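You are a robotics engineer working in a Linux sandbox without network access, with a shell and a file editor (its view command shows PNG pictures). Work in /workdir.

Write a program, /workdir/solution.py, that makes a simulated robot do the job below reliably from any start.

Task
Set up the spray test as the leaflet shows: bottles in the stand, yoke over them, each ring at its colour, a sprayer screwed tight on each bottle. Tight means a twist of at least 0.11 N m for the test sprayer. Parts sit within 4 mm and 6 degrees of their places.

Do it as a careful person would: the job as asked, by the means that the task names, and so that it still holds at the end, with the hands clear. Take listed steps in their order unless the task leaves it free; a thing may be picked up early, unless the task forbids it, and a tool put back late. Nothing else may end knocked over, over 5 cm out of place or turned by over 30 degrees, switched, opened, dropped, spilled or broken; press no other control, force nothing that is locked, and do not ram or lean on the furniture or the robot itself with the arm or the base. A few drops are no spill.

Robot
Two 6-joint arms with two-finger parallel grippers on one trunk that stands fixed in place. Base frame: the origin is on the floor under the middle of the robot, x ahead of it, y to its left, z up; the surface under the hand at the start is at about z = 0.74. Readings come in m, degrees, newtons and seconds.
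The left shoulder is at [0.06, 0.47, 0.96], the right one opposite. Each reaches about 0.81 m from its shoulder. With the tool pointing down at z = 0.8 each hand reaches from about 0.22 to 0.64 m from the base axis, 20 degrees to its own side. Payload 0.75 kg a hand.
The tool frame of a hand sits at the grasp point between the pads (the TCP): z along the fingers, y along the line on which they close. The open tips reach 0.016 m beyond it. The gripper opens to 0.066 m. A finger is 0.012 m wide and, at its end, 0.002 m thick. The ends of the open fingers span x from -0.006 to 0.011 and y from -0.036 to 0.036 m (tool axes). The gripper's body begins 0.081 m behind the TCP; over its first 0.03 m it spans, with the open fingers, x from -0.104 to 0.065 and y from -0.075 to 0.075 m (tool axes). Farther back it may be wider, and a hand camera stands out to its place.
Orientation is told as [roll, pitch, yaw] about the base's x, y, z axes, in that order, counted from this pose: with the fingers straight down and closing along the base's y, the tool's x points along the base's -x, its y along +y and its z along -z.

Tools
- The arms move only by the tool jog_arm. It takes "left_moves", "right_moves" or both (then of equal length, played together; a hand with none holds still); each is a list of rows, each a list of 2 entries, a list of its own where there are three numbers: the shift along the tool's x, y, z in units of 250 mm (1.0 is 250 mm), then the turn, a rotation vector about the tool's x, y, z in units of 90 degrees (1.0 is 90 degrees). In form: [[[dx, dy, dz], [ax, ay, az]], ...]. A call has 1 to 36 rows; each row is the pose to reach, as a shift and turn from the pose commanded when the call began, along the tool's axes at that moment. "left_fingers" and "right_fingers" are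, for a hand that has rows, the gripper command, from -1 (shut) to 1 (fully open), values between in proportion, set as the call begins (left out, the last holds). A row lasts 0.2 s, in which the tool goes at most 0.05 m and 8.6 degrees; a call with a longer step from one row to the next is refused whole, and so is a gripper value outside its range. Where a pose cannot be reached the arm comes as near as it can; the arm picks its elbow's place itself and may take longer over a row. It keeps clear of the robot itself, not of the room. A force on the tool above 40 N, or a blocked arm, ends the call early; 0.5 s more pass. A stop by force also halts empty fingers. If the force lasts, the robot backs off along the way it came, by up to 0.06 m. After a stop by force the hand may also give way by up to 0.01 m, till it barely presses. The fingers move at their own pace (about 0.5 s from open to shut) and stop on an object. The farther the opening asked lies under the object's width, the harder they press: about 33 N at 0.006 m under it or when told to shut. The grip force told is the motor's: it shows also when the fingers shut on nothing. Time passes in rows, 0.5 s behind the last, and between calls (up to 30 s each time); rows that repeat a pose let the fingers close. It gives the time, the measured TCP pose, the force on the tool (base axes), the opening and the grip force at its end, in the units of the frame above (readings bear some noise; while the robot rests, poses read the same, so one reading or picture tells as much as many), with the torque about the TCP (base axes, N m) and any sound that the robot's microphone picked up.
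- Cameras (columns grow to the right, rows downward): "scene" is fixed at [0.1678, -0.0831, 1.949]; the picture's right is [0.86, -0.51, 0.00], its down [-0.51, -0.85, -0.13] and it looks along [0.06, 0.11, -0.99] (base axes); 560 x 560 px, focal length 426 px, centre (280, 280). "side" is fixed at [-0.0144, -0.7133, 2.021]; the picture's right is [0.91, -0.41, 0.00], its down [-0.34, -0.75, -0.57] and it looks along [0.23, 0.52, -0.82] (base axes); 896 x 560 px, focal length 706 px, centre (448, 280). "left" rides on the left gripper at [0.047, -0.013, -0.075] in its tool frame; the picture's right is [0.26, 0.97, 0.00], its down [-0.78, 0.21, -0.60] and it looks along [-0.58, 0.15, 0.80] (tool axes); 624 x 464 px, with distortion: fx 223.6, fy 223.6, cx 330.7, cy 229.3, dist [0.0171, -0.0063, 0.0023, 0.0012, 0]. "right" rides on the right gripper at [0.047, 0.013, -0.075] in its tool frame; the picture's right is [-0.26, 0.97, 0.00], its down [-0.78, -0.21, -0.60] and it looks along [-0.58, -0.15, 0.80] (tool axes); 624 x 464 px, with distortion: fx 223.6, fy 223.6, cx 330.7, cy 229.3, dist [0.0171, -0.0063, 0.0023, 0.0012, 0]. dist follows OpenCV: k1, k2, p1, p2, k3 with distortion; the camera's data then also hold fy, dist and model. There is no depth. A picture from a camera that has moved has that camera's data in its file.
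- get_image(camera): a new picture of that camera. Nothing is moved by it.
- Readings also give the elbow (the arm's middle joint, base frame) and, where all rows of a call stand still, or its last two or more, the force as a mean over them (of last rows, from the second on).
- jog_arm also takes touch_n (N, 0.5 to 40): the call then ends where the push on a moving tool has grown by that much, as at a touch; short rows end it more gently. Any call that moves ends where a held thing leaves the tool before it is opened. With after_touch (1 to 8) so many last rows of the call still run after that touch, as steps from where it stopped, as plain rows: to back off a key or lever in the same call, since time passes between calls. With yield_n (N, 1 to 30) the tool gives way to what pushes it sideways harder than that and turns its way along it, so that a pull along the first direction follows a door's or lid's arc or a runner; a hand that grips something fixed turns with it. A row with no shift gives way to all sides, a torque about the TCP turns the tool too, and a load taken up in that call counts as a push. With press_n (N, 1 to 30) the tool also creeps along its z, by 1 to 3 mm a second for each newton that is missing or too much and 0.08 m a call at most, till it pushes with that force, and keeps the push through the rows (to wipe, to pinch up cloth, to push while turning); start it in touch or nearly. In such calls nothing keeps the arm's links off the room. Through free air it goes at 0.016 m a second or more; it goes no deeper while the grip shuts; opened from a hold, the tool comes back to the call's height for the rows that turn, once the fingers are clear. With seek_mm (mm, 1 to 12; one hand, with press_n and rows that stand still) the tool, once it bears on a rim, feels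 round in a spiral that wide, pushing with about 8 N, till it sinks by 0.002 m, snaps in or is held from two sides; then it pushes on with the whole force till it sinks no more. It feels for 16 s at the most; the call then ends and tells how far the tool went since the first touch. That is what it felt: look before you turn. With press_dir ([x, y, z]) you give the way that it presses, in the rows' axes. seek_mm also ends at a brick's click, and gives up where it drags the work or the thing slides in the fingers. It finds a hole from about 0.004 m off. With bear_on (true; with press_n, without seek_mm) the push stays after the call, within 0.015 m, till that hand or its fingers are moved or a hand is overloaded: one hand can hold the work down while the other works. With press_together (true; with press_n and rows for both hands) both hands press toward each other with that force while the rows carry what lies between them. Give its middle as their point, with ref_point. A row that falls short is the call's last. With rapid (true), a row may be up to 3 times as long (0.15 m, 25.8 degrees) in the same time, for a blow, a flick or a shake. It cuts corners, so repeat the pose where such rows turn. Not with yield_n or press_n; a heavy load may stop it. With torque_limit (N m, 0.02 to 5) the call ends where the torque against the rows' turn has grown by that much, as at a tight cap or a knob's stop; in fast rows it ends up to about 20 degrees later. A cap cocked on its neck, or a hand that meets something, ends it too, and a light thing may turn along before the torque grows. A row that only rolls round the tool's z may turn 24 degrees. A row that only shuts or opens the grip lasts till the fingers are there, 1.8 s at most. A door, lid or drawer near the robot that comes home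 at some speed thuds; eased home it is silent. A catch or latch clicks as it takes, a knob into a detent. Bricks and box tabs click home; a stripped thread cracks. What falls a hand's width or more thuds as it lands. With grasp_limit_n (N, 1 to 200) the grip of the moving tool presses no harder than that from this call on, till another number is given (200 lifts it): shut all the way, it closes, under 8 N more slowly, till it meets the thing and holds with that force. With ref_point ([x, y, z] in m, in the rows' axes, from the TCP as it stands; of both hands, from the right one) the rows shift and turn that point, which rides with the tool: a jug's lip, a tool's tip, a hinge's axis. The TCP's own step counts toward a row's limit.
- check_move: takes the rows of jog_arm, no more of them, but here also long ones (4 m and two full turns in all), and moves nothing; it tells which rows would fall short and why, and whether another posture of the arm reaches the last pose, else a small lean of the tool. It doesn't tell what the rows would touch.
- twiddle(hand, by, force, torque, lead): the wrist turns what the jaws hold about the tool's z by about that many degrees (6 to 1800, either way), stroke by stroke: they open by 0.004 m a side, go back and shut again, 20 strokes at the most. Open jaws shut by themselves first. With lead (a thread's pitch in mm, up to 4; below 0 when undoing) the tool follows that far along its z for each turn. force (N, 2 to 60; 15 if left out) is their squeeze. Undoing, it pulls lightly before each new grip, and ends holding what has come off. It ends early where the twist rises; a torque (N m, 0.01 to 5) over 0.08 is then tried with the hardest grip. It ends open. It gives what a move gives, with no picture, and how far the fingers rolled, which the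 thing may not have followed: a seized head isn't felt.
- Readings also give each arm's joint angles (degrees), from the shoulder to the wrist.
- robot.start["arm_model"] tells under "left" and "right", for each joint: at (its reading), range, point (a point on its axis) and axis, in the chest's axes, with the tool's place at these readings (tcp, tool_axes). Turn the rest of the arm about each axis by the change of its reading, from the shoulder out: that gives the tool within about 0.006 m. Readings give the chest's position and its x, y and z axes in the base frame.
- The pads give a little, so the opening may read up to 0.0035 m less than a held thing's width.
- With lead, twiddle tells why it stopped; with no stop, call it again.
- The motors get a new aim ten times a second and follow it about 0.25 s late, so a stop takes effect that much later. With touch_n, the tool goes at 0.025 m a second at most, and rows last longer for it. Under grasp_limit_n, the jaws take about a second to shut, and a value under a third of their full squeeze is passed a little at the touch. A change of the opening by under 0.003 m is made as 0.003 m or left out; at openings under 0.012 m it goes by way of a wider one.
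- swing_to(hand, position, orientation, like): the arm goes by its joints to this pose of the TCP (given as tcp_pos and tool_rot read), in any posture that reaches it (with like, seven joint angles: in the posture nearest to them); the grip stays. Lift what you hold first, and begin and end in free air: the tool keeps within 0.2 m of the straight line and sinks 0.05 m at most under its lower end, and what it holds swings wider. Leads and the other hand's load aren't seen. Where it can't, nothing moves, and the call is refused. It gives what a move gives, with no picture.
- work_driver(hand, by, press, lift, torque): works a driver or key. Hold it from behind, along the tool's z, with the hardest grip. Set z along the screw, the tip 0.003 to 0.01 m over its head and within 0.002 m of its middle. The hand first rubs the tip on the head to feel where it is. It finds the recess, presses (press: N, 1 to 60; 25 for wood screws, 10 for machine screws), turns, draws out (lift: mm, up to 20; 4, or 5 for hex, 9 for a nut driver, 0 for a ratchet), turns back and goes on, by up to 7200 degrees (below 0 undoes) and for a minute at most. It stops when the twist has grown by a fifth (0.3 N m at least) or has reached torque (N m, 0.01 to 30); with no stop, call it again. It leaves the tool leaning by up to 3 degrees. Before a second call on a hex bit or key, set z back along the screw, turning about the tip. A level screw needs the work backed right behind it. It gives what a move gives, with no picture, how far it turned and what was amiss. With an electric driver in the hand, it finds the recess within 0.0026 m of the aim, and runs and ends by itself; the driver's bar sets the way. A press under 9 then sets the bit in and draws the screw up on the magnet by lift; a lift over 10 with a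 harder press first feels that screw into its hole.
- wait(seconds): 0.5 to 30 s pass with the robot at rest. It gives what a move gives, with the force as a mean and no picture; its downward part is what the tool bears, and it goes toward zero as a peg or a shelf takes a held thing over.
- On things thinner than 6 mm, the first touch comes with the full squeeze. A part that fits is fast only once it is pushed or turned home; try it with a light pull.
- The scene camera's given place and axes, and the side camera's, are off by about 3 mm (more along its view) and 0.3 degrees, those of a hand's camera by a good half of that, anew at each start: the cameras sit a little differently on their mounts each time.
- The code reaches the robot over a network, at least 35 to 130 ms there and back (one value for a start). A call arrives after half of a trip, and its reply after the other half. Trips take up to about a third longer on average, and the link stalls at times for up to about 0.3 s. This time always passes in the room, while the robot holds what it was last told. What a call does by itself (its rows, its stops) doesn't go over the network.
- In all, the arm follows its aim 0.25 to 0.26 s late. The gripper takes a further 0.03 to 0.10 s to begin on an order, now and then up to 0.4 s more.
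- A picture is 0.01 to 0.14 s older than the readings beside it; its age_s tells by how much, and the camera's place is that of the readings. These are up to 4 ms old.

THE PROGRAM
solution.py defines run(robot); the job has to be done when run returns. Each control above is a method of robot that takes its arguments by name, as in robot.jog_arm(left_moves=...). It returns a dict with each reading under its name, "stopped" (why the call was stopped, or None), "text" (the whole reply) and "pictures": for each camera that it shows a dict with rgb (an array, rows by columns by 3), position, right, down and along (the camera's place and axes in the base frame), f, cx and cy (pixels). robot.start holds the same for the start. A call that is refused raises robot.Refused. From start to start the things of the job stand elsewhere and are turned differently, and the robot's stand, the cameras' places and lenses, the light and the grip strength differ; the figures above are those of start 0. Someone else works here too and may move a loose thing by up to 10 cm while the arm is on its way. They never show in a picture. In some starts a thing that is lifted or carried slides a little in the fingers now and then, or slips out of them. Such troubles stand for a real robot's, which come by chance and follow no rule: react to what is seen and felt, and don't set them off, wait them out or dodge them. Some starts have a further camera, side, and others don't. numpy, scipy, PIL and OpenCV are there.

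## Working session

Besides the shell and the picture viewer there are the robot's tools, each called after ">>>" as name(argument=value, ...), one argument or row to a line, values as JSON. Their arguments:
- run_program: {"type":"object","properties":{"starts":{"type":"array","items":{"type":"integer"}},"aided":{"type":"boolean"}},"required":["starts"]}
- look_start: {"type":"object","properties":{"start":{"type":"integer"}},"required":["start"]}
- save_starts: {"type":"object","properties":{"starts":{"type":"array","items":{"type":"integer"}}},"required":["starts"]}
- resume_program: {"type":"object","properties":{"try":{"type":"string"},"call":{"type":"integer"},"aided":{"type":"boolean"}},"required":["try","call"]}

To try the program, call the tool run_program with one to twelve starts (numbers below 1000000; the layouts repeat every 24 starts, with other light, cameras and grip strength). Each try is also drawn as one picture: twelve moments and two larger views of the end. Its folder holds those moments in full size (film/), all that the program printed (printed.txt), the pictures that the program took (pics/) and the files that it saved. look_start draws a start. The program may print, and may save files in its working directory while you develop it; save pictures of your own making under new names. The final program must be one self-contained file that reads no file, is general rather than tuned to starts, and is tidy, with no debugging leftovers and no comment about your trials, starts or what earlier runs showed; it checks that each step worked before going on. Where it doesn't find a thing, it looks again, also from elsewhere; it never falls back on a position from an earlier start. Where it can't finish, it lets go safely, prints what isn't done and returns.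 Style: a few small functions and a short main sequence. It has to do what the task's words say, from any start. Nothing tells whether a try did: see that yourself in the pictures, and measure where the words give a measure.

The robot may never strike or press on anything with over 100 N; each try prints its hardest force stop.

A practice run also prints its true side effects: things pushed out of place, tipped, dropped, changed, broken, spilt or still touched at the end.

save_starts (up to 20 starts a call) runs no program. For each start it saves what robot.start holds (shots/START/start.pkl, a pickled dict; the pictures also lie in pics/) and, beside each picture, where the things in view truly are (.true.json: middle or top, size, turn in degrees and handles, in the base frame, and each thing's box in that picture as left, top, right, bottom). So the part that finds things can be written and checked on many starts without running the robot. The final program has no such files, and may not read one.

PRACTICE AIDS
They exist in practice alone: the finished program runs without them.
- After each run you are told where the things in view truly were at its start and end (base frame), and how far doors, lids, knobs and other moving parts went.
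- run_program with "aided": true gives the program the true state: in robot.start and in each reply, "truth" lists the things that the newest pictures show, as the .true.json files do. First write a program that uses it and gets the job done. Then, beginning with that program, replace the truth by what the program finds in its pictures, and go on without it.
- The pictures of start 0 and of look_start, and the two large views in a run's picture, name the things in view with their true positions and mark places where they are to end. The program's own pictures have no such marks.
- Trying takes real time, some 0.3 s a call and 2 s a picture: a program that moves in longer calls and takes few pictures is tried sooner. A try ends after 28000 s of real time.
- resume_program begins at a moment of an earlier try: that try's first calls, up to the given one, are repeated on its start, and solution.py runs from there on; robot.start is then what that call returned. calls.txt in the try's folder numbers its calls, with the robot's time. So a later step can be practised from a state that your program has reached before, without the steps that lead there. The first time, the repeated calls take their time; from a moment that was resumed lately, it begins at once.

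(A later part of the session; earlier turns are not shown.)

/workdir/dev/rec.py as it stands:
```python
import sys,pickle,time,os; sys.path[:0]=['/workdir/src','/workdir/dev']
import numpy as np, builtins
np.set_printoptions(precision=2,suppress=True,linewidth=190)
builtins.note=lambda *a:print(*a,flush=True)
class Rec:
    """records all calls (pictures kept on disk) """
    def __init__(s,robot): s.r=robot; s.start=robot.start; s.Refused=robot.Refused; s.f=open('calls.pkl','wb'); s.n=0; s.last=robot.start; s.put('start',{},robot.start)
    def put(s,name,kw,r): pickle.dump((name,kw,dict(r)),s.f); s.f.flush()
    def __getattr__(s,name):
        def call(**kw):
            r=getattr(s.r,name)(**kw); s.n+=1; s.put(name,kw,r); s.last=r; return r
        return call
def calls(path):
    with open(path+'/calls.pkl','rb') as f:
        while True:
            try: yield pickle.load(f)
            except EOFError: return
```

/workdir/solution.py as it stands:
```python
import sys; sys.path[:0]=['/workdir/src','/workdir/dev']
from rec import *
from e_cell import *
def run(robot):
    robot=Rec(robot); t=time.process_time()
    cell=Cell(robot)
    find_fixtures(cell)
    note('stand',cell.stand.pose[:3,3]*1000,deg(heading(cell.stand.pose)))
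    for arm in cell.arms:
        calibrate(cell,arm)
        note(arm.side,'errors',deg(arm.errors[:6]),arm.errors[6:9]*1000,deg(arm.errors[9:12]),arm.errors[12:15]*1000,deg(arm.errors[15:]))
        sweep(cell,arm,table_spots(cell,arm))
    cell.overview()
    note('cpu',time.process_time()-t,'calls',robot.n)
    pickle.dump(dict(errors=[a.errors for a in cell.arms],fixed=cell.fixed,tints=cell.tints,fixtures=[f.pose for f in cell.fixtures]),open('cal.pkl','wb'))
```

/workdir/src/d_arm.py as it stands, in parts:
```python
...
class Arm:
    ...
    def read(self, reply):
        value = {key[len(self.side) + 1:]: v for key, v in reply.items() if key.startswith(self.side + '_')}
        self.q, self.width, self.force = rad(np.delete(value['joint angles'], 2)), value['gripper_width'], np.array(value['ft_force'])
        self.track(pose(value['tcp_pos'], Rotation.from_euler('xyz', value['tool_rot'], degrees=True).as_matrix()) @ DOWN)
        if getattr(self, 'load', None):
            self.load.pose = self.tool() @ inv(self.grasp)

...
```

>>> run_program(
  starts=[9,33],
  aided=true,
)

```text
start 9: the program ran to its end; ended at 170 s after 72 calls; force stops 0; side effects: none; picture: runs/022_start9/film.png
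truly, at the start (base frame, m): neck yoke middle [0.445, 0.327, 0.76], turned -96.0 degrees; square test bottle middle [0.355, 0.538, 0.797], turned -4.0 degrees; blue lane ring middle [0.262, -0.277, 0.745], turned -71.0 degrees; square test bottle middle [0.257, 0.374, 0.797], turned 176.0 degrees; red lane ring middle [0.256, -0.108, 0.745], turned -117.0 degrees; square test bottle middle [0.298, 0.303, 0.797], turned -94.0 degrees; green lane ring middle [0.313, -0.422, 0.745], turned -84.0 degrees; square test bottle middle [0.261, 0.228, 0.797], turned 180.0 degrees; yellow lane ring middle [0.335, -0.247, 0.745], turned -62.0 degrees; test sprayer middle [0.413, -0.138, 0.765], turned -161.0 degrees; test sprayer middle [0.512, -0.255, 0.754], turned 0.0 degrees; test sprayer middle [0.413, -0.303, 0.837], turned -90.0 degrees; test sprayer middle [0.43, -0.395, 0.771], turned 11.0 degrees
truly, at the end (base frame, m): neck yoke middle [0.445, 0.327, 0.76], turned -96.0 degrees; square test bottle middle [0.355, 0.538, 0.797], turned -4.0 degrees; blue lane ring middle [0.262, -0.277, 0.745], turned -71.0 degrees; square test bottle middle [0.257, 0.374, 0.797], turned 176.0 degrees; red lane ring middle [0.256, -0.108, 0.745], turned -117.0 degrees; square test bottle middle [0.298, 0.303, 0.797], turned -94.0 degrees; green lane ring middle [0.313, -0.422, 0.745], turned -84.0 degrees; square test bottle middle [0.261, 0.228, 0.797], turned 180.0 degrees; yellow lane ring middle [0.335, -0.247, 0.745], turned -62.0 degrees; test sprayer middle [0.413, -0.138, 0.765], turned -161.0 degrees; test sprayer middle [0.512, -0.255, 0.754], turned 0.0 degrees; test sprayer middle [0.413, -0.303, 0.837], turned -90.0 degrees; test sprayer middle [0.43, -0.395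, 0.771], turned 11.0 degrees
stand 0.8514285714285714
leaflet 0.7714285714285715
stand [391.76  27.83 739.59] -0.07266556228468966
left shares [0.35 0.68 0.9  0.91 0.91 0.86 0.92 0.89 0.88] misses [0.   2.96 0.44 0.52 1.02 1.38 1.07 2.62 1.08]
left shares [0.87 0.91 0.9  0.91 0.9  0.86 0.92 0.89 0.88] misses [0.69 1.8  0.57 0.36 0.99 1.28 0.88 2.53 1.23]
left errors [ 0.51 -0.17  0.38 -2.33 -1.84 -0.39] [-6.09 -1.84 -1.14] [ 0.12  0.09 -0.31] [-0.99  0.38  1.07] [-0.09 -0.03  0.  ]
right shares [0.85 0.52 0.87 0.89 0.85 0.92 0.92 0.41 0.95] misses [ 0.41 39.95  1.36  0.86  0.69  0.92  0.84  0.    0.75]
right shares [0.86 0.92 0.87 0.86 0.86 0.91 0.93 0.89 0.95] misses [0.78 1.36 1.42 1.04 1.52 1.05 1.05 1.77 1.29]
right errors [ 0.02  0.14  0.23 -1.68  1.1  -1.66] [ 4.72 -3.67  0.11] [-0.22 -0.08  0.38] [ 0.98 -1.81  0.23] [-0.02  0.07  0.  ]
cpu 4.141470522 calls 72

start 33: the program ran to its end; ended at 166 s after 72 calls; force stops 0; side effects: none; picture: runs/022_start33/film.png
truly, at the start (base frame, m): neck yoke middle [0.445, 0.327, 0.76], turned -96.0 degrees; square test bottle middle [0.355, 0.538, 0.797], turned -4.0 degrees; blue lane ring middle [0.262, -0.277, 0.745], turned -71.0 degrees; square test bottle middle [0.257, 0.374, 0.797], turned 176.0 degrees; red lane ring middle [0.256, -0.108, 0.745], turned -117.0 degrees; square test bottle middle [0.298, 0.303, 0.797], turned -94.0 degrees; green lane ring middle [0.313, -0.422, 0.745], turned -84.0 degrees; square test bottle middle [0.261, 0.228, 0.797], turned 180.0 degrees; yellow lane ring middle [0.335, -0.247, 0.745], turned -62.0 degrees; test sprayer middle [0.413, -0.138, 0.765], turned -161.0 degrees; test sprayer middle [0.512, -0.255, 0.754], turned 0.0 degrees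; test sprayer middle [0.413, -0.303, 0.837], turned -90.0 degrees; test sprayer middle [0.43, -0.395, 0.771], turned 11.0 degrees
truly, at the end (base frame, m): neck yoke middle [0.445, 0.327, 0.76], turned -96.0 degrees; square test bottle middle [0.355, 0.538, 0.797], turned -4.0 degrees; blue lane ring middle [0.262, -0.277, 0.745], turned -71.0 degrees; square test bottle middle [0.257, 0.374, 0.797], turned 176.0 degrees; red lane ring middle [0.256, -0.108, 0.745], turned -117.0 degrees; square test bottle middle [0.298, 0.303, 0.797], turned -94.0 degrees; green lane ring middle [0.313, -0.422, 0.745], turned -84.0 degrees; square test bottle middle [0.261, 0.228, 0.797], turned 180.0 degrees; yellow lane ring middle [0.335, -0.247, 0.745], turned -62.0 degrees; test sprayer middle [0.413, -0.138, 0.765], turned -161.0 degrees; test sprayer middle [0.512, -0.255, 0.754], turned 0.0 degrees; test sprayer middle [0.413, -0.303, 0.837], turned -90.0 degrees; test sprayer middle [0.43, -0.395, 0.771], turned 11.0 degrees
stand 0.7071428571428572
leaflet 0.7971428571428572
stand [385.62  34.8  739.84] 0.12821573241541798
left shares [0.91 0.95 0.83 0.89 0.92 0.93 0.91 0.9  0.89] misses [1.03 1.19 1.07 1.19 0.93 1.19 1.12 1.12 0.88]
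left shares [0.91 0.95 0.83 0.89 0.91 0.93 0.9  0.91 0.9 ] misses [1.04 1.18 1.05 1.15 0.93 1.18 1.08 1.17 0.83]
left errors [ 0.57 -0.28  0.38 -2.3  -1.8  -0.81] [-12.6    3.97  -0.64] [0.2  0.21 0.19] [ 1.85 -1.29 -0.97] [0.01 0.04 0.02]
right shares [0.94 0.95 0.89 0.79 0.39 0.77 0.95 0.92 0.89] misses [0.83 1.16 1.   1.03 0.   1.5  1.33 1.37 0.78]
right shares [0.94 0.95 0.89 0.79 0.93 0.77 0.95 0.92 0.9 ] misses [0.82 1.11 0.97 1.29 0.75 1.35 1.25 1.22 0.95]
right errors [ 0.21  0.07  0.16 -1.68  1.24 -1.77] [-0.59  3.15 -0.98] [-0.19  0.    0.31] [-0.86 -0.39  0.48] [-0.05  0.1  -0.02]
cpu 4.10287381 calls 72
```

```bash
cd /workdir
python3 - <<'EOF'
s=open('/workdir/solution.py').read()
s=s.replace("    robot=Rec(robot); t=","    import builtins; log=open('log.txt','w'); builtins.note=lambda *a:print(*a,file=log,flush=True)\n    robot=Rec(robot); t=")
open('/workdir/solution.py','w').write(s)
EOF
```

```text
(no output)
```

>>> run_program(
  starts=[0,1,2,3,4,5,6,7,8,10,11,12],
  aided=true,
)

```text
start 0: the program ran to its end; ended at 166 s after 71 calls; force stops 0; side effects: none; picture: runs/023_start0/film.png
truly, at the start (base frame, m): neck yoke middle [0.543, 0.369, 0.76], turned -83.0 degrees; square test bottle middle [0.407, 0.558, 0.797], turned 69.0 degrees; blue lane ring middle [0.262, -0.268, 0.745], turned 11.0 degrees; square test bottle middle [0.396, 0.468, 0.797], turned -125.0 degrees; red lane ring middle [0.254, -0.092, 0.745], turned -78.0 degrees; square test bottle middle [0.292, 0.379, 0.797], turned 176.0 degrees; green lane ring middle [0.279, -0.402, 0.745], turned -151.0 degrees; square test bottle middle [0.315, 0.261, 0.797], turned -98.0 degrees; yellow lane ring middle [0.247, -0.189, 0.745], turned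 -94.0 degrees; test sprayer middle [0.31, -0.095, 0.757], turned 37.0 degrees; test sprayer middle [0.357, -0.133, 0.775], turned -119.0 degrees; test sprayer middle [0.413, -0.253, 0.837], turned -90.0 degrees; test sprayer middle [0.294, -0.303, 0.757], turned 28.0 degrees; leaflet middle [0.653, 0.016, 0.873], turned -87.0 degrees
truly, at the end (base frame, m): neck yoke middle [0.543, 0.369, 0.76], turned -83.0 degrees; square test bottle middle [0.407, 0.558, 0.797], turned 69.0 degrees; blue lane ring middle [0.262, -0.268, 0.745], turned 11.0 degrees; square test bottle middle [0.396, 0.468, 0.797], turned -125.0 degrees; red lane ring middle [0.254, -0.092, 0.745], turned -78.0 degrees; square test bottle middle [0.292, 0.379, 0.797], turned 176.0 degrees; green lane ring middle [0.279, -0.402, 0.745], turned -151.0 degrees; square test bottle middle [0.315, 0.261, 0.797], turned -98.0 degrees; yellow lane ring middle [0.247, -0.189, 0.745], turned -94.0 degrees; test sprayer middle [0.31, -0.095, 0.757], turned 37.0 degrees; test sprayer middle [0.357, -0.133, 0.775], turned -119.0 degrees; test sprayer middle [0.413, -0.253, 0.837], turned -90.0 degrees; test sprayer middle [0.294, -0.303, 0.757], turned 28.0 degrees

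start 1: the program ran to its end; ended at 173 s after 71 calls; force stops 0; side effects: none; picture: runs/023_start1/film.png
truly, at the start (base frame, m): neck yoke middle [0.526, 0.31, 0.76], turned 7.0 degrees; square test bottle middle [0.259, 0.47, 0.797], turned -88.0 degrees; blue lane ring middle [0.253, -0.375, 0.745], turned 126.0 degrees; square test bottle middle [0.295, 0.398, 0.797], turned -40.0 degrees; red lane ring middle [0.273, -0.197, 0.745], turned -145.0 degrees; square test bottle middle [0.296, 0.235, 0.797], turned -58.0 degrees; green lane ring middle [0.334, -0.451, 0.745], turned -24.0 degrees; square test bottle middle [0.28, 0.135, 0.797], turned 30.0 degrees; yellow lane ring middle [0.28, -0.267, 0.745], turned 175.0 degrees; test sprayer middle [0.463, -0.146, 0.755], turned 75.0 degrees; test sprayer middle [0.507, -0.28, 0.757], turned -63.0 degrees; test sprayer middle [0.413, -0.353, 0.837], turned -90.0 degrees; test sprayer middle [0.413, -0.409, 0.837], turned -90.0 degrees; leaflet middle [0.698, -0.025, 0.873], turned -87.0 degrees
truly, at the end (base frame, m): neck yoke middle [0.526, 0.31, 0.76], turned 7.0 degrees; square test bottle middle [0.259, 0.47, 0.797], turned -88.0 degrees; blue lane ring middle [0.253, -0.375, 0.745], turned 126.0 degrees; square test bottle middle [0.295, 0.398, 0.797], turned -40.0 degrees; red lane ring middle [0.273, -0.197, 0.745], turned -145.0 degrees; square test bottle middle [0.296, 0.235, 0.797], turned -58.0 degrees; green lane ring middle [0.334, -0.451, 0.745], turned -24.0 degrees; square test bottle middle [0.28, 0.135, 0.797], turned 30.0 degrees; yellow lane ring middle [0.28, -0.267, 0.745], turned 175.0 degrees; test sprayer middle [0.463, -0.146, 0.755],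 turned 75.0 degrees; test sprayer middle [0.507, -0.28, 0.757], turned -63.0 degrees; test sprayer middle [0.413, -0.353, 0.837], turned -90.0 degrees; test sprayer middle [0.413, -0.409, 0.837], turned -90.0 degrees

start 2: the program ran to its end; ended at 179 s after 73 calls; force stops 0; side effects: none; picture: runs/023_start2/film.png
truly, at the start (base frame, m): neck yoke middle [0.501, 0.356, 0.76], turned -179.0 degrees; square test bottle middle [0.234, 0.49, 0.797], turned 128.0 degrees; blue lane ring middle [0.237, -0.334, 0.745], turned -61.0 degrees; square test bottle middle [0.264, 0.409, 0.797], turned -100.0 degrees; red lane ring middle [0.295, -0.229, 0.745], turned 92.0 degrees; square test bottle middle [0.32, 0.309, 0.797], turned -55.0 degrees; green lane ring middle [0.241, -0.5, 0.745], turned -59.0 degrees; square test bottle middle [0.242, 0.199, 0.797], turned -71.0 degrees; yellow lane ring middle [0.222, -0.191, 0.745], turned 53.0 degrees; test sprayer middle [0.245, -0.21, 0.757], turned 54.0 degrees; test sprayer middle [0.449, -0.266, 0.754], turned 0.0 degrees; test sprayer middle [0.363, -0.303, 0.837], turned -90.0 degrees; test sprayer middle [0.247, -0.404, 0.756], turned -42.0 degrees; leaflet middle [0.664, 0.01, 0.873], turned -97.0 degrees
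truly, at the end (base frame, m): neck yoke middle [0.501, 0.356, 0.76], turned -179.0 degrees; square test bottle middle [0.234, 0.49, 0.797], turned 128.0 degrees; blue lane ring middle [0.237, -0.334, 0.745], turned -61.0 degrees; square test bottle middle [0.264, 0.409, 0.797], turned -100.0 degrees; red lane ring middle [0.295, -0.229, 0.745], turned 92.0 degrees; square test bottle middle [0.32, 0.309, 0.797], turned -55.0 degrees; green lane ring middle [0.241, -0.5, 0.745], turned -59.0 degrees; square test bottle middle [0.242, 0.199, 0.797], turned -71.0 degrees; yellow lane ring middle [0.222, -0.191, 0.745], turned 53.0 degrees; test sprayer middle [0.245, -0.21, 0.757], turned 54.0 degrees; test sprayer middle [0.449, -0.266, 0.754], turned 0.0 degrees; test sprayer middle [0.363, -0.303, 0.837], turned -90.0 degrees; test sprayer middle [0.247, -0.404, 0.756], turned -42.0 degrees

start 3: the program ran to its end; ended at 179 s after 72 calls; force stops 0; side effects: none; picture: runs/023_start3/film.png
truly, at the start (base frame, m): neck yoke middle [0.484, 0.244, 0.76], turned -92.0 degrees; square test bottle middle [0.465, 0.483, 0.797], turned -37.0 degrees; blue lane ring middle [0.348, -0.334, 0.745], turned -45.0 degrees; square test bottle middle [0.323, 0.411, 0.797], turned -38.0 degrees; red lane ring middle [0.246, -0.18, 0.745], turned 128.0 degrees; square test bottle middle [0.34, 0.307, 0.797], turned 16.0 degrees; green lane ring middle [0.263, -0.372, 0.745], turned 27.0 degrees; square test bottle middle [0.319, 0.138, 0.797], turned 79.0 degrees; yellow lane ring middle [0.282, -0.294, 0.745], turned -96.0 degrees; test sprayer middle [0.382, -0.172, 0.756], turned -79.0 degrees; test sprayer middle [0.413, -0.297, 0.837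], turned -90.0 degrees; test sprayer middle [0.518, -0.303, 0.755], turned 73.0 degrees; test sprayer middle [0.493, -0.376, 0.758], turned -71.0 degrees; leaflet middle [0.696, 0.05, 0.873], turned -93.0 degrees
truly, at the end (base frame, m): neck yoke middle [0.484, 0.244, 0.76], turned -92.0 degrees; square test bottle middle [0.465, 0.483, 0.797], turned -37.0 degrees; blue lane ring middle [0.348, -0.334, 0.745], turned -45.0 degrees; square test bottle middle [0.323, 0.411, 0.797], turned -38.0 degrees; red lane ring middle [0.246, -0.18, 0.745], turned 128.0 degrees; square test bottle middle [0.34, 0.307, 0.797], turned 16.0 degrees; green lane ring middle [0.263, -0.372, 0.745], turned 27.0 degrees; square test bottle middle [0.319, 0.138, 0.797], turned 79.0 degrees; yellow lane ring middle [0.282, -0.294, 0.745], turned -96.0 degrees; test sprayer middle [0.382, -0.172, 0.756], turned -79.0 degrees; test sprayer middle [0.413, -0.297, 0.837], turned -90.0 degrees; test sprayer middle [0.518, -0.303, 0.755], turned 73.0 degrees; test sprayer middle [0.493, -0.376, 0.758], turned -71.0 degrees

start 4: the program ran to its end; ended at 156 s after 70 calls; force stops 0; side effects: none; picture: runs/023_start4/film.png
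truly, at the start (base frame, m): neck yoke middle [0.502, 0.365, 0.76], turned -90.0 degrees; square test bottle middle [0.394, 0.558, 0.797], turned -140.0 degrees; blue lane ring middle [0.345, -0.171, 0.745], turned -68.0 degrees; square test bottle middle [0.35, 0.459, 0.797], turned -59.0 degrees; red lane ring middle [0.293, -0.061, 0.745], turned -162.0 degrees; square test bottle middle [0.334, 0.34, 0.797], turned -114.0 degrees; green lane ring middle [0.35, -0.442, 0.745], turned -97.0 degrees; square test bottle middle [0.313, 0.257, 0.797], turned -68.0 degrees; yellow lane ring middle [0.282, -0.247, 0.745], turned -74.0 degrees; test sprayer middle [0.531, -0.068, 0.761], turned -85.0 degrees; test sprayer middle [0.292, -0.212, 0.769], turned -11.0 degrees; test sprayer middle [0.472, -0.256, 0.769], turned 33.0 degrees; test sprayer middle [0.361, -0.349, 0.757], turned 76.0 degrees; leaflet middle [0.758, 0.152, 0.873], turned -98.0 degrees
truly, at the end (base frame, m): neck yoke middle [0.502, 0.365, 0.76], turned -90.0 degrees; square test bottle middle [0.394, 0.558, 0.797], turned -140.0 degrees; blue lane ring middle [0.345, -0.171, 0.745], turned -68.0 degrees; square test bottle middle [0.35, 0.459, 0.797], turned -59.0 degrees; red lane ring middle [0.293, -0.061, 0.745], turned -162.0 degrees; square test bottle middle [0.334, 0.34, 0.797], turned -114.0 degrees; green lane ring middle [0.35, -0.442, 0.745], turned -97.0 degrees; square test bottle middle [0.313, 0.257, 0.797], turned -68.0 degrees; yellow lane ring middle [0.282, -0.247, 0.745], turned -74.0 degrees; test sprayer middle [0.531, -0.068, 0.761], turned -85.0 degrees; test sprayer middle [0.292, -0.212, 0.769], turned -11.0 degrees; test sprayer middle [0.472, -0.256, 0.769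], turned 33.0 degrees; test sprayer middle [0.361, -0.349, 0.757], turned 76.0 degrees

start 5: the program ran to its end; ended at 153 s after 70 calls; force stops 0; side effects: none; picture: runs/023_start5/film.png
truly, at the start (base frame, m): neck yoke middle [0.551, 0.223, 0.76], turned -94.0 degrees; square test bottle middle [0.456, 0.411, 0.797], turned -85.0 degrees; blue lane ring middle [0.364, -0.455, 0.745], turned -90.0 degrees; square test bottle middle [0.38, 0.216, 0.797], turned -112.0 degrees; red lane ring middle [0.353, -0.199, 0.745], turned -54.0 degrees; square test bottle middle [0.357, 0.129, 0.797], turned 69.0 degrees; green lane ring middle [0.398, -0.512, 0.745], turned -98.0 degrees; square test bottle middle [0.363, 0.044, 0.797], turned 75.0 degrees; yellow lane ring middle [0.399, -0.349, 0.745], turned -58.0 degrees; test sprayer middle [0.534, -0.291, 0.757], turned -63.0 degrees; test sprayer middle [0.421, -0.357, 0.774], turned -149.0 degrees; test sprayer middle [0.513, -0.453, 0.837], turned -90.0 degrees; test sprayer middle [0.467, -0.543, 0.754], turned -171.0 degrees
truly, at the end (base frame, m): neck yoke middle [0.551, 0.223, 0.76], turned -94.0 degrees; square test bottle middle [0.456, 0.411, 0.797], turned -85.0 degrees; blue lane ring middle [0.364, -0.455, 0.745], turned -90.0 degrees; square test bottle middle [0.38, 0.216, 0.797], turned -112.0 degrees; red lane ring middle [0.353, -0.199, 0.745], turned -54.0 degrees; square test bottle middle [0.357, 0.129, 0.797], turned 69.0 degrees; green lane ring middle [0.398, -0.512, 0.745], turned -98.0 degrees; square test bottle middle [0.363, 0.044, 0.797], turned 75.0 degrees; yellow lane ring middle [0.399, -0.349, 0.745], turned -58.0 degrees; test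 sprayer middle [0.534, -0.291, 0.757], turned -63.0 degrees; test sprayer middle [0.421, -0.357, 0.774], turned -149.0 degrees; test sprayer middle [0.513, -0.453, 0.837], turned -90.0 degrees; test sprayer middle [0.467, -0.543, 0.754], turned -171.0 degrees

start 6: the program ran to its end; ended at 166 s after 71 calls; force stops 0; side effects: none; picture: runs/023_start6/film.png
truly, at the start (base frame, m): neck yoke middle [0.42, 0.31, 0.76], turned -94.0 degrees; square test bottle middle [0.374, 0.501, 0.797], turned 23.0 degrees; blue lane ring middle [0.27, -0.374, 0.745], turned 18.0 degrees; square test bottle middle [0.266, 0.428, 0.797], turned 111.0 degrees; red lane ring middle [0.322, -0.241, 0.745], turned 177.0 degrees; square test bottle middle [0.283, 0.279, 0.797], turned -51.0 degrees; green lane ring middle [0.25, -0.472, 0.745], turned 81.0 degrees; square test bottle middle [0.278, 0.154, 0.797], turned -77.0 degrees; yellow lane ring middle [0.35, -0.368, 0.745], turned 12.0 degrees; test sprayer middle [0.413, -0.241, 0.837], turned -90.0 degrees; test sprayer middle [0.478, -0.282, 0.754], turned 9.0 degrees; test sprayer middle [0.516, -0.383, 0.754], turned 3.0 degrees; test sprayer middle [0.477, -0.499, 0.757], turned -168.0 degrees
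truly, at the end (base frame, m): neck yoke middle [0.42, 0.31, 0.76], turned -94.0 degrees; square test bottle middle [0.374, 0.501, 0.797], turned 23.0 degrees; blue lane ring middle [0.27, -0.374, 0.745], turned 18.0 degrees; square test bottle middle [0.266, 0.428, 0.797], turned 111.0 degrees; red lane ring middle [0.322, -0.241, 0.745], turned 177.0 degrees; square test bottle middle [0.283, 0.279, 0.797], turned -51.0 degrees; green lane ring middle [0.25, -0.472, 0.745], turned 81.0 degrees; square test bottle middle [0.278, 0.154, 0.797], turned -77.0 degrees; yellow lane ring middle [0.35, -0.368, 0.745], turned 12.0 degrees; test sprayer middle [0.413, -0.241, 0.837], turned -90.0 degrees; test sprayer middle [0.478, -0.282, 0.754], turned 9.0 degrees; test sprayer middle [0.516, -0.383, 0.754], turned 3.0 degrees; test sprayer middle [0.477, -0.499, 0.757], turned -168.0 degrees

start 7: the program ran to its end; ended at 164 s after 70 calls; force stops 0; side effects: none; picture: runs/023_start7/film.png
truly, at the start (base frame, m): neck yoke middle [0.49, 0.33, 0.76], turned -90.0 degrees; square test bottle middle [0.302, 0.462, 0.797], turned -100.0 degrees; blue lane ring middle [0.31, -0.299, 0.745], turned 168.0 degrees; square test bottle middle [0.335, 0.377, 0.797], turned -91.0 degrees; red lane ring middle [0.312, -0.108, 0.745], turned -62.0 degrees; square test bottle middle [0.366, 0.31, 0.797], turned 177.0 degrees; green lane ring middle [0.398, -0.374, 0.745], turned -13.0 degrees; square test bottle middle [0.306, 0.236, 0.797], turned -17.0 degrees; yellow lane ring middle [0.412, -0.254, 0.745], turned 15.0 degrees; test sprayer middle [0.421, -0.141, 0.757], turned 25.0 degrees; test sprayer middle [0.558, -0.172, 0.753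], turned -21.0 degrees; test sprayer middle [0.463, -0.303, 0.837], turned -90.0 degrees; test sprayer middle [0.565, -0.384, 0.757], turned 117.0 degrees
truly, at the end (base frame, m): neck yoke middle [0.49, 0.33, 0.76], turned -90.0 degrees; square test bottle middle [0.302, 0.462, 0.797], turned -100.0 degrees; blue lane ring middle [0.31, -0.299, 0.745], turned 168.0 degrees; square test bottle middle [0.335, 0.377, 0.797], turned -91.0 degrees; red lane ring middle [0.312, -0.108, 0.745], turned -62.0 degrees; square test bottle middle [0.366, 0.31, 0.797], turned 177.0 degrees; green lane ring middle [0.398, -0.374, 0.745], turned -13.0 degrees; square test bottle middle [0.306, 0.236, 0.797], turned -17.0 degrees; yellow lane ring middle [0.412, -0.254, 0.745], turned 15.0 degrees; test sprayer middle [0.421, -0.141, 0.757], turned 25.0 degrees; test sprayer middle [0.558, -0.172, 0.753], turned -21.0 degrees; test sprayer middle [0.463, -0.303, 0.837], turned -90.0 degrees; test sprayer middle [0.565, -0.384, 0.757], turned 117.0 degrees

start 8: the program ran to its end; ended at 175 s after 71 calls; force stops 0; side effects: none; picture: runs/023_start8/film.png
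truly, at the start (base frame, m): neck yoke middle [0.456, 0.257, 0.76], turned -94.0 degrees; square test bottle middle [0.383, 0.462, 0.797], turned -67.0 degrees; blue lane ring middle [0.253, -0.374, 0.745], turned -22.0 degrees; square test bottle middle [0.262, 0.33, 0.797], turned -31.0 degrees; red lane ring middle [0.251, -0.082, 0.745], turned -49.0 degrees; square test bottle middle [0.312, 0.179, 0.797], turned -125.0 degrees; green lane ring middle [0.309, -0.459, 0.745], turned 74.0 degrees; square test bottle middle [0.26, 0.085, 0.797], turned -125.0 degrees; yellow lane ring middle [0.309, -0.205, 0.745], turned 126.0 degrees; test sprayer middle [0.437, -0.182, 0.756], turned 50.0 degrees; test sprayer middle [0.473, -0.285, 0.754], turned 15.0 degrees; test sprayer middle [0.534, -0.374, 0.755], turned -67.0 degrees; test sprayer middle [0.411, -0.469, 0.757], turned -9.0 degrees
truly, at the end (base frame, m): neck yoke middle [0.456, 0.257, 0.76], turned -94.0 degrees; square test bottle middle [0.383, 0.462, 0.797], turned -67.0 degrees; blue lane ring middle [0.253, -0.374, 0.745], turned -22.0 degrees; square test bottle middle [0.262, 0.33, 0.797], turned -31.0 degrees; red lane ring middle [0.251, -0.082, 0.745], turned -49.0 degrees; square test bottle middle [0.312, 0.179, 0.797], turned -125.0 degrees; green lane ring middle [0.309, -0.459, 0.745], turned 74.0 degrees; square test bottle middle [0.26, 0.085, 0.797], turned -125.0 degrees; yellow lane ring middle [0.309, -0.205, 0.745], turned 126.0 degrees; test sprayer middle [0.437, -0.182, 0.756], turned 50.0 degrees; test sprayer middle [0.473, -0.285, 0.754], turned 15.0 degrees; test sprayer middle [0.534, -0.374, 0.755], turned -67.0 degrees; test sprayer middle [0.411, -0.469, 0.757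], turned -9.0 degrees

start 10: the program ran to its end; ended at 169 s after 71 calls; force stops 0; side effects: none; picture: runs/023_start10/film.png
truly, at the start (base frame, m): neck yoke middle [0.444, 0.425, 0.76], turned -81.0 degrees; square test bottle middle [0.298, 0.53, 0.797], turned -72.0 degrees; blue lane ring middle [0.26, -0.285, 0.745], turned -62.0 degrees; square test bottle middle [0.281, 0.442, 0.797], turned -64.0 degrees; red lane ring middle [0.31, -0.09, 0.745], turned -56.0 degrees; square test bottle middle [0.326, 0.254, 0.797], turned -89.0 degrees; green lane ring middle [0.343, -0.403, 0.745], turned -148.0 degrees; square test bottle middle [0.257, 0.246, 0.797], turned -158.0 degrees; yellow lane ring middle [0.304, -0.188, 0.745], turned -77.0 degrees; test sprayer middle [0.498, -0.166, 0.757], turned 65.0 degrees; test sprayer middle [0.413, -0.197, 0.837], turned -90.0 degrees; test sprayer middle [0.413, -0.253, 0.837], turned -90.0 degrees; test sprayer middle [0.494, -0.348, 0.757], turned -111.0 degrees; leaflet middle [0.669, 0.08, 0.873], turned -90.0 degrees
truly, at the end (base frame, m): neck yoke middle [0.444, 0.425, 0.76], turned -81.0 degrees; square test bottle middle [0.298, 0.53, 0.797], turned -72.0 degrees; blue lane ring middle [0.26, -0.285, 0.745], turned -62.0 degrees; square test bottle middle [0.281, 0.442, 0.797], turned -64.0 degrees; red lane ring middle [0.31, -0.09, 0.745], turned -56.0 degrees; square test bottle middle [0.326, 0.254, 0.797], turned -89.0 degrees; green lane ring middle [0.343, -0.403, 0.745], turned -148.0 degrees; square test bottle middle [0.257, 0.246, 0.797], turned -158.0 degrees; yellow lane ring middle [0.304, -0.188, 0.745], turned -77.0 degrees; test sprayer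 middle [0.498, -0.166, 0.757], turned 65.0 degrees; test sprayer middle [0.413, -0.197, 0.837], turned -90.0 degrees; test sprayer middle [0.413, -0.253, 0.837], turned -90.0 degrees; test sprayer middle [0.494, -0.348, 0.757], turned -111.0 degrees

start 11: the program ran to its end; ended at 162 s after 71 calls; force stops 0; side effects: none; picture: runs/023_start11/film.png
truly, at the start (base frame, m): neck yoke middle [0.561, 0.456, 0.76], turned 176.0 degrees; square test bottle middle [0.288, 0.612, 0.797], turned -88.0 degrees; blue lane ring middle [0.282, -0.258, 0.745], turned 52.0 degrees; square test bottle middle [0.344, 0.504, 0.797], turned -121.0 degrees; red lane ring middle [0.265, -0.017, 0.745], turned -154.0 degrees; square test bottle middle [0.265, 0.312, 0.797], turned -66.0 degrees; green lane ring middle [0.326, -0.36, 0.745], turned 71.0 degrees; square test bottle middle [0.352, 0.401, 0.797], turned -12.0 degrees; yellow lane ring middle [0.268, -0.142, 0.745], turned -12.0 degrees; test sprayer middle [0.413, -0.091, 0.837], turned -90.0 degrees; test sprayer middle [0.413, -0.147, 0.837], turned -90.0 degrees; test sprayer middle [0.543, -0.237, 0.757], turned 166.0 degrees; test sprayer middle [0.457, -0.35, 0.757], turned 22.0 degrees; leaflet middle [0.616, 0.074, 0.873], turned -98.0 degrees
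truly, at the end (base frame, m): neck yoke middle [0.561, 0.456, 0.76], turned 176.0 degrees; square test bottle middle [0.288, 0.612, 0.797], turned -88.0 degrees; blue lane ring middle [0.282, -0.258, 0.745], turned 52.0 degrees; square test bottle middle [0.344, 0.504, 0.797], turned -121.0 degrees; red lane ring middle [0.265, -0.017, 0.745], turned -154.0 degrees; square test bottle middle [0.265, 0.312, 0.797], turned -66.0 degrees; green lane ring middle [0.326, -0.36, 0.745], turned 71.0 degrees; square test bottle middle [0.352, 0.401, 0.797], turned -12.0 degrees; yellow lane ring middle [0.268, -0.142, 0.745], turned -12.0 degrees; test sprayer middle [0.413, -0.091, 0.837], turned -90.0 degrees; test sprayer middle [0.413, -0.147, 0.837], turned -90.0 degrees; test sprayer middle [0.543, -0.237, 0.757], turned 166.0 degrees; test sprayer middle [0.457, -0.35, 0.757], turned 22.0 degrees

start 12: the program ran to its end; ended at 182 s after 72 calls; force stops 0; side effects: none; picture: runs/023_start12/film.png
truly, at the start (base frame, m): neck yoke middle [0.446, 0.262, 0.76], turned -80.0 degrees; square test bottle middle [0.267, 0.416, 0.797], turned -149.0 degrees; blue lane ring middle [0.255, -0.25, 0.745], turned -168.0 degrees; square test bottle middle [0.279, 0.342, 0.797], turned -112.0 degrees; red lane ring middle [0.276, -0.185, 0.745], turned -137.0 degrees; square test bottle middle [0.285, 0.223, 0.797], turned 163.0 degrees; green lane ring middle [0.281, -0.338, 0.745], turned 115.0 degrees; square test bottle middle [0.244, 0.143, 0.797], turned 165.0 degrees; yellow lane ring middle [0.32, -0.259, 0.745], turned 46.0 degrees; test sprayer middle [0.468, -0.135, 0.757], turned 9.0 degrees; test sprayer middle [0.53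, -0.217, 0.757], turned -116.0 degrees; test sprayer middle [0.413, -0.353, 0.837], turned -90.0 degrees; test sprayer middle [0.506, -0.38, 0.757], turned 11.0 degrees; leaflet middle [0.669, -0.02, 0.873], turned -90.0 degrees
truly, at the end (base frame, m): neck yoke middle [0.446, 0.262, 0.76], turned -80.0 degrees; square test bottle middle [0.267, 0.416, 0.797], turned -149.0 degrees; blue lane ring middle [0.255, -0.25, 0.745], turned -168.0 degrees; square test bottle middle [0.279, 0.342, 0.797], turned -112.0 degrees; red lane ring middle [0.276, -0.185, 0.745], turned -137.0 degrees; square test bottle middle [0.285, 0.223, 0.797], turned 163.0 degrees; green lane ring middle [0.281, -0.338, 0.745], turned 115.0 degrees; square test bottle middle [0.244, 0.143, 0.797], turned 165.0 degrees; yellow lane ring middle [0.32, -0.259, 0.745], turned 46.0 degrees; test sprayer middle [0.468, -0.135, 0.757], turned 9.0 degrees; test sprayer middle [0.53, -0.217, 0.757], turned -116.0 degrees; test sprayer middle [0.413, -0.353, 0.837], turned -90.0 degrees; test sprayer middle [0.506, -0.38, 0.757], turned 11.0 degrees
```

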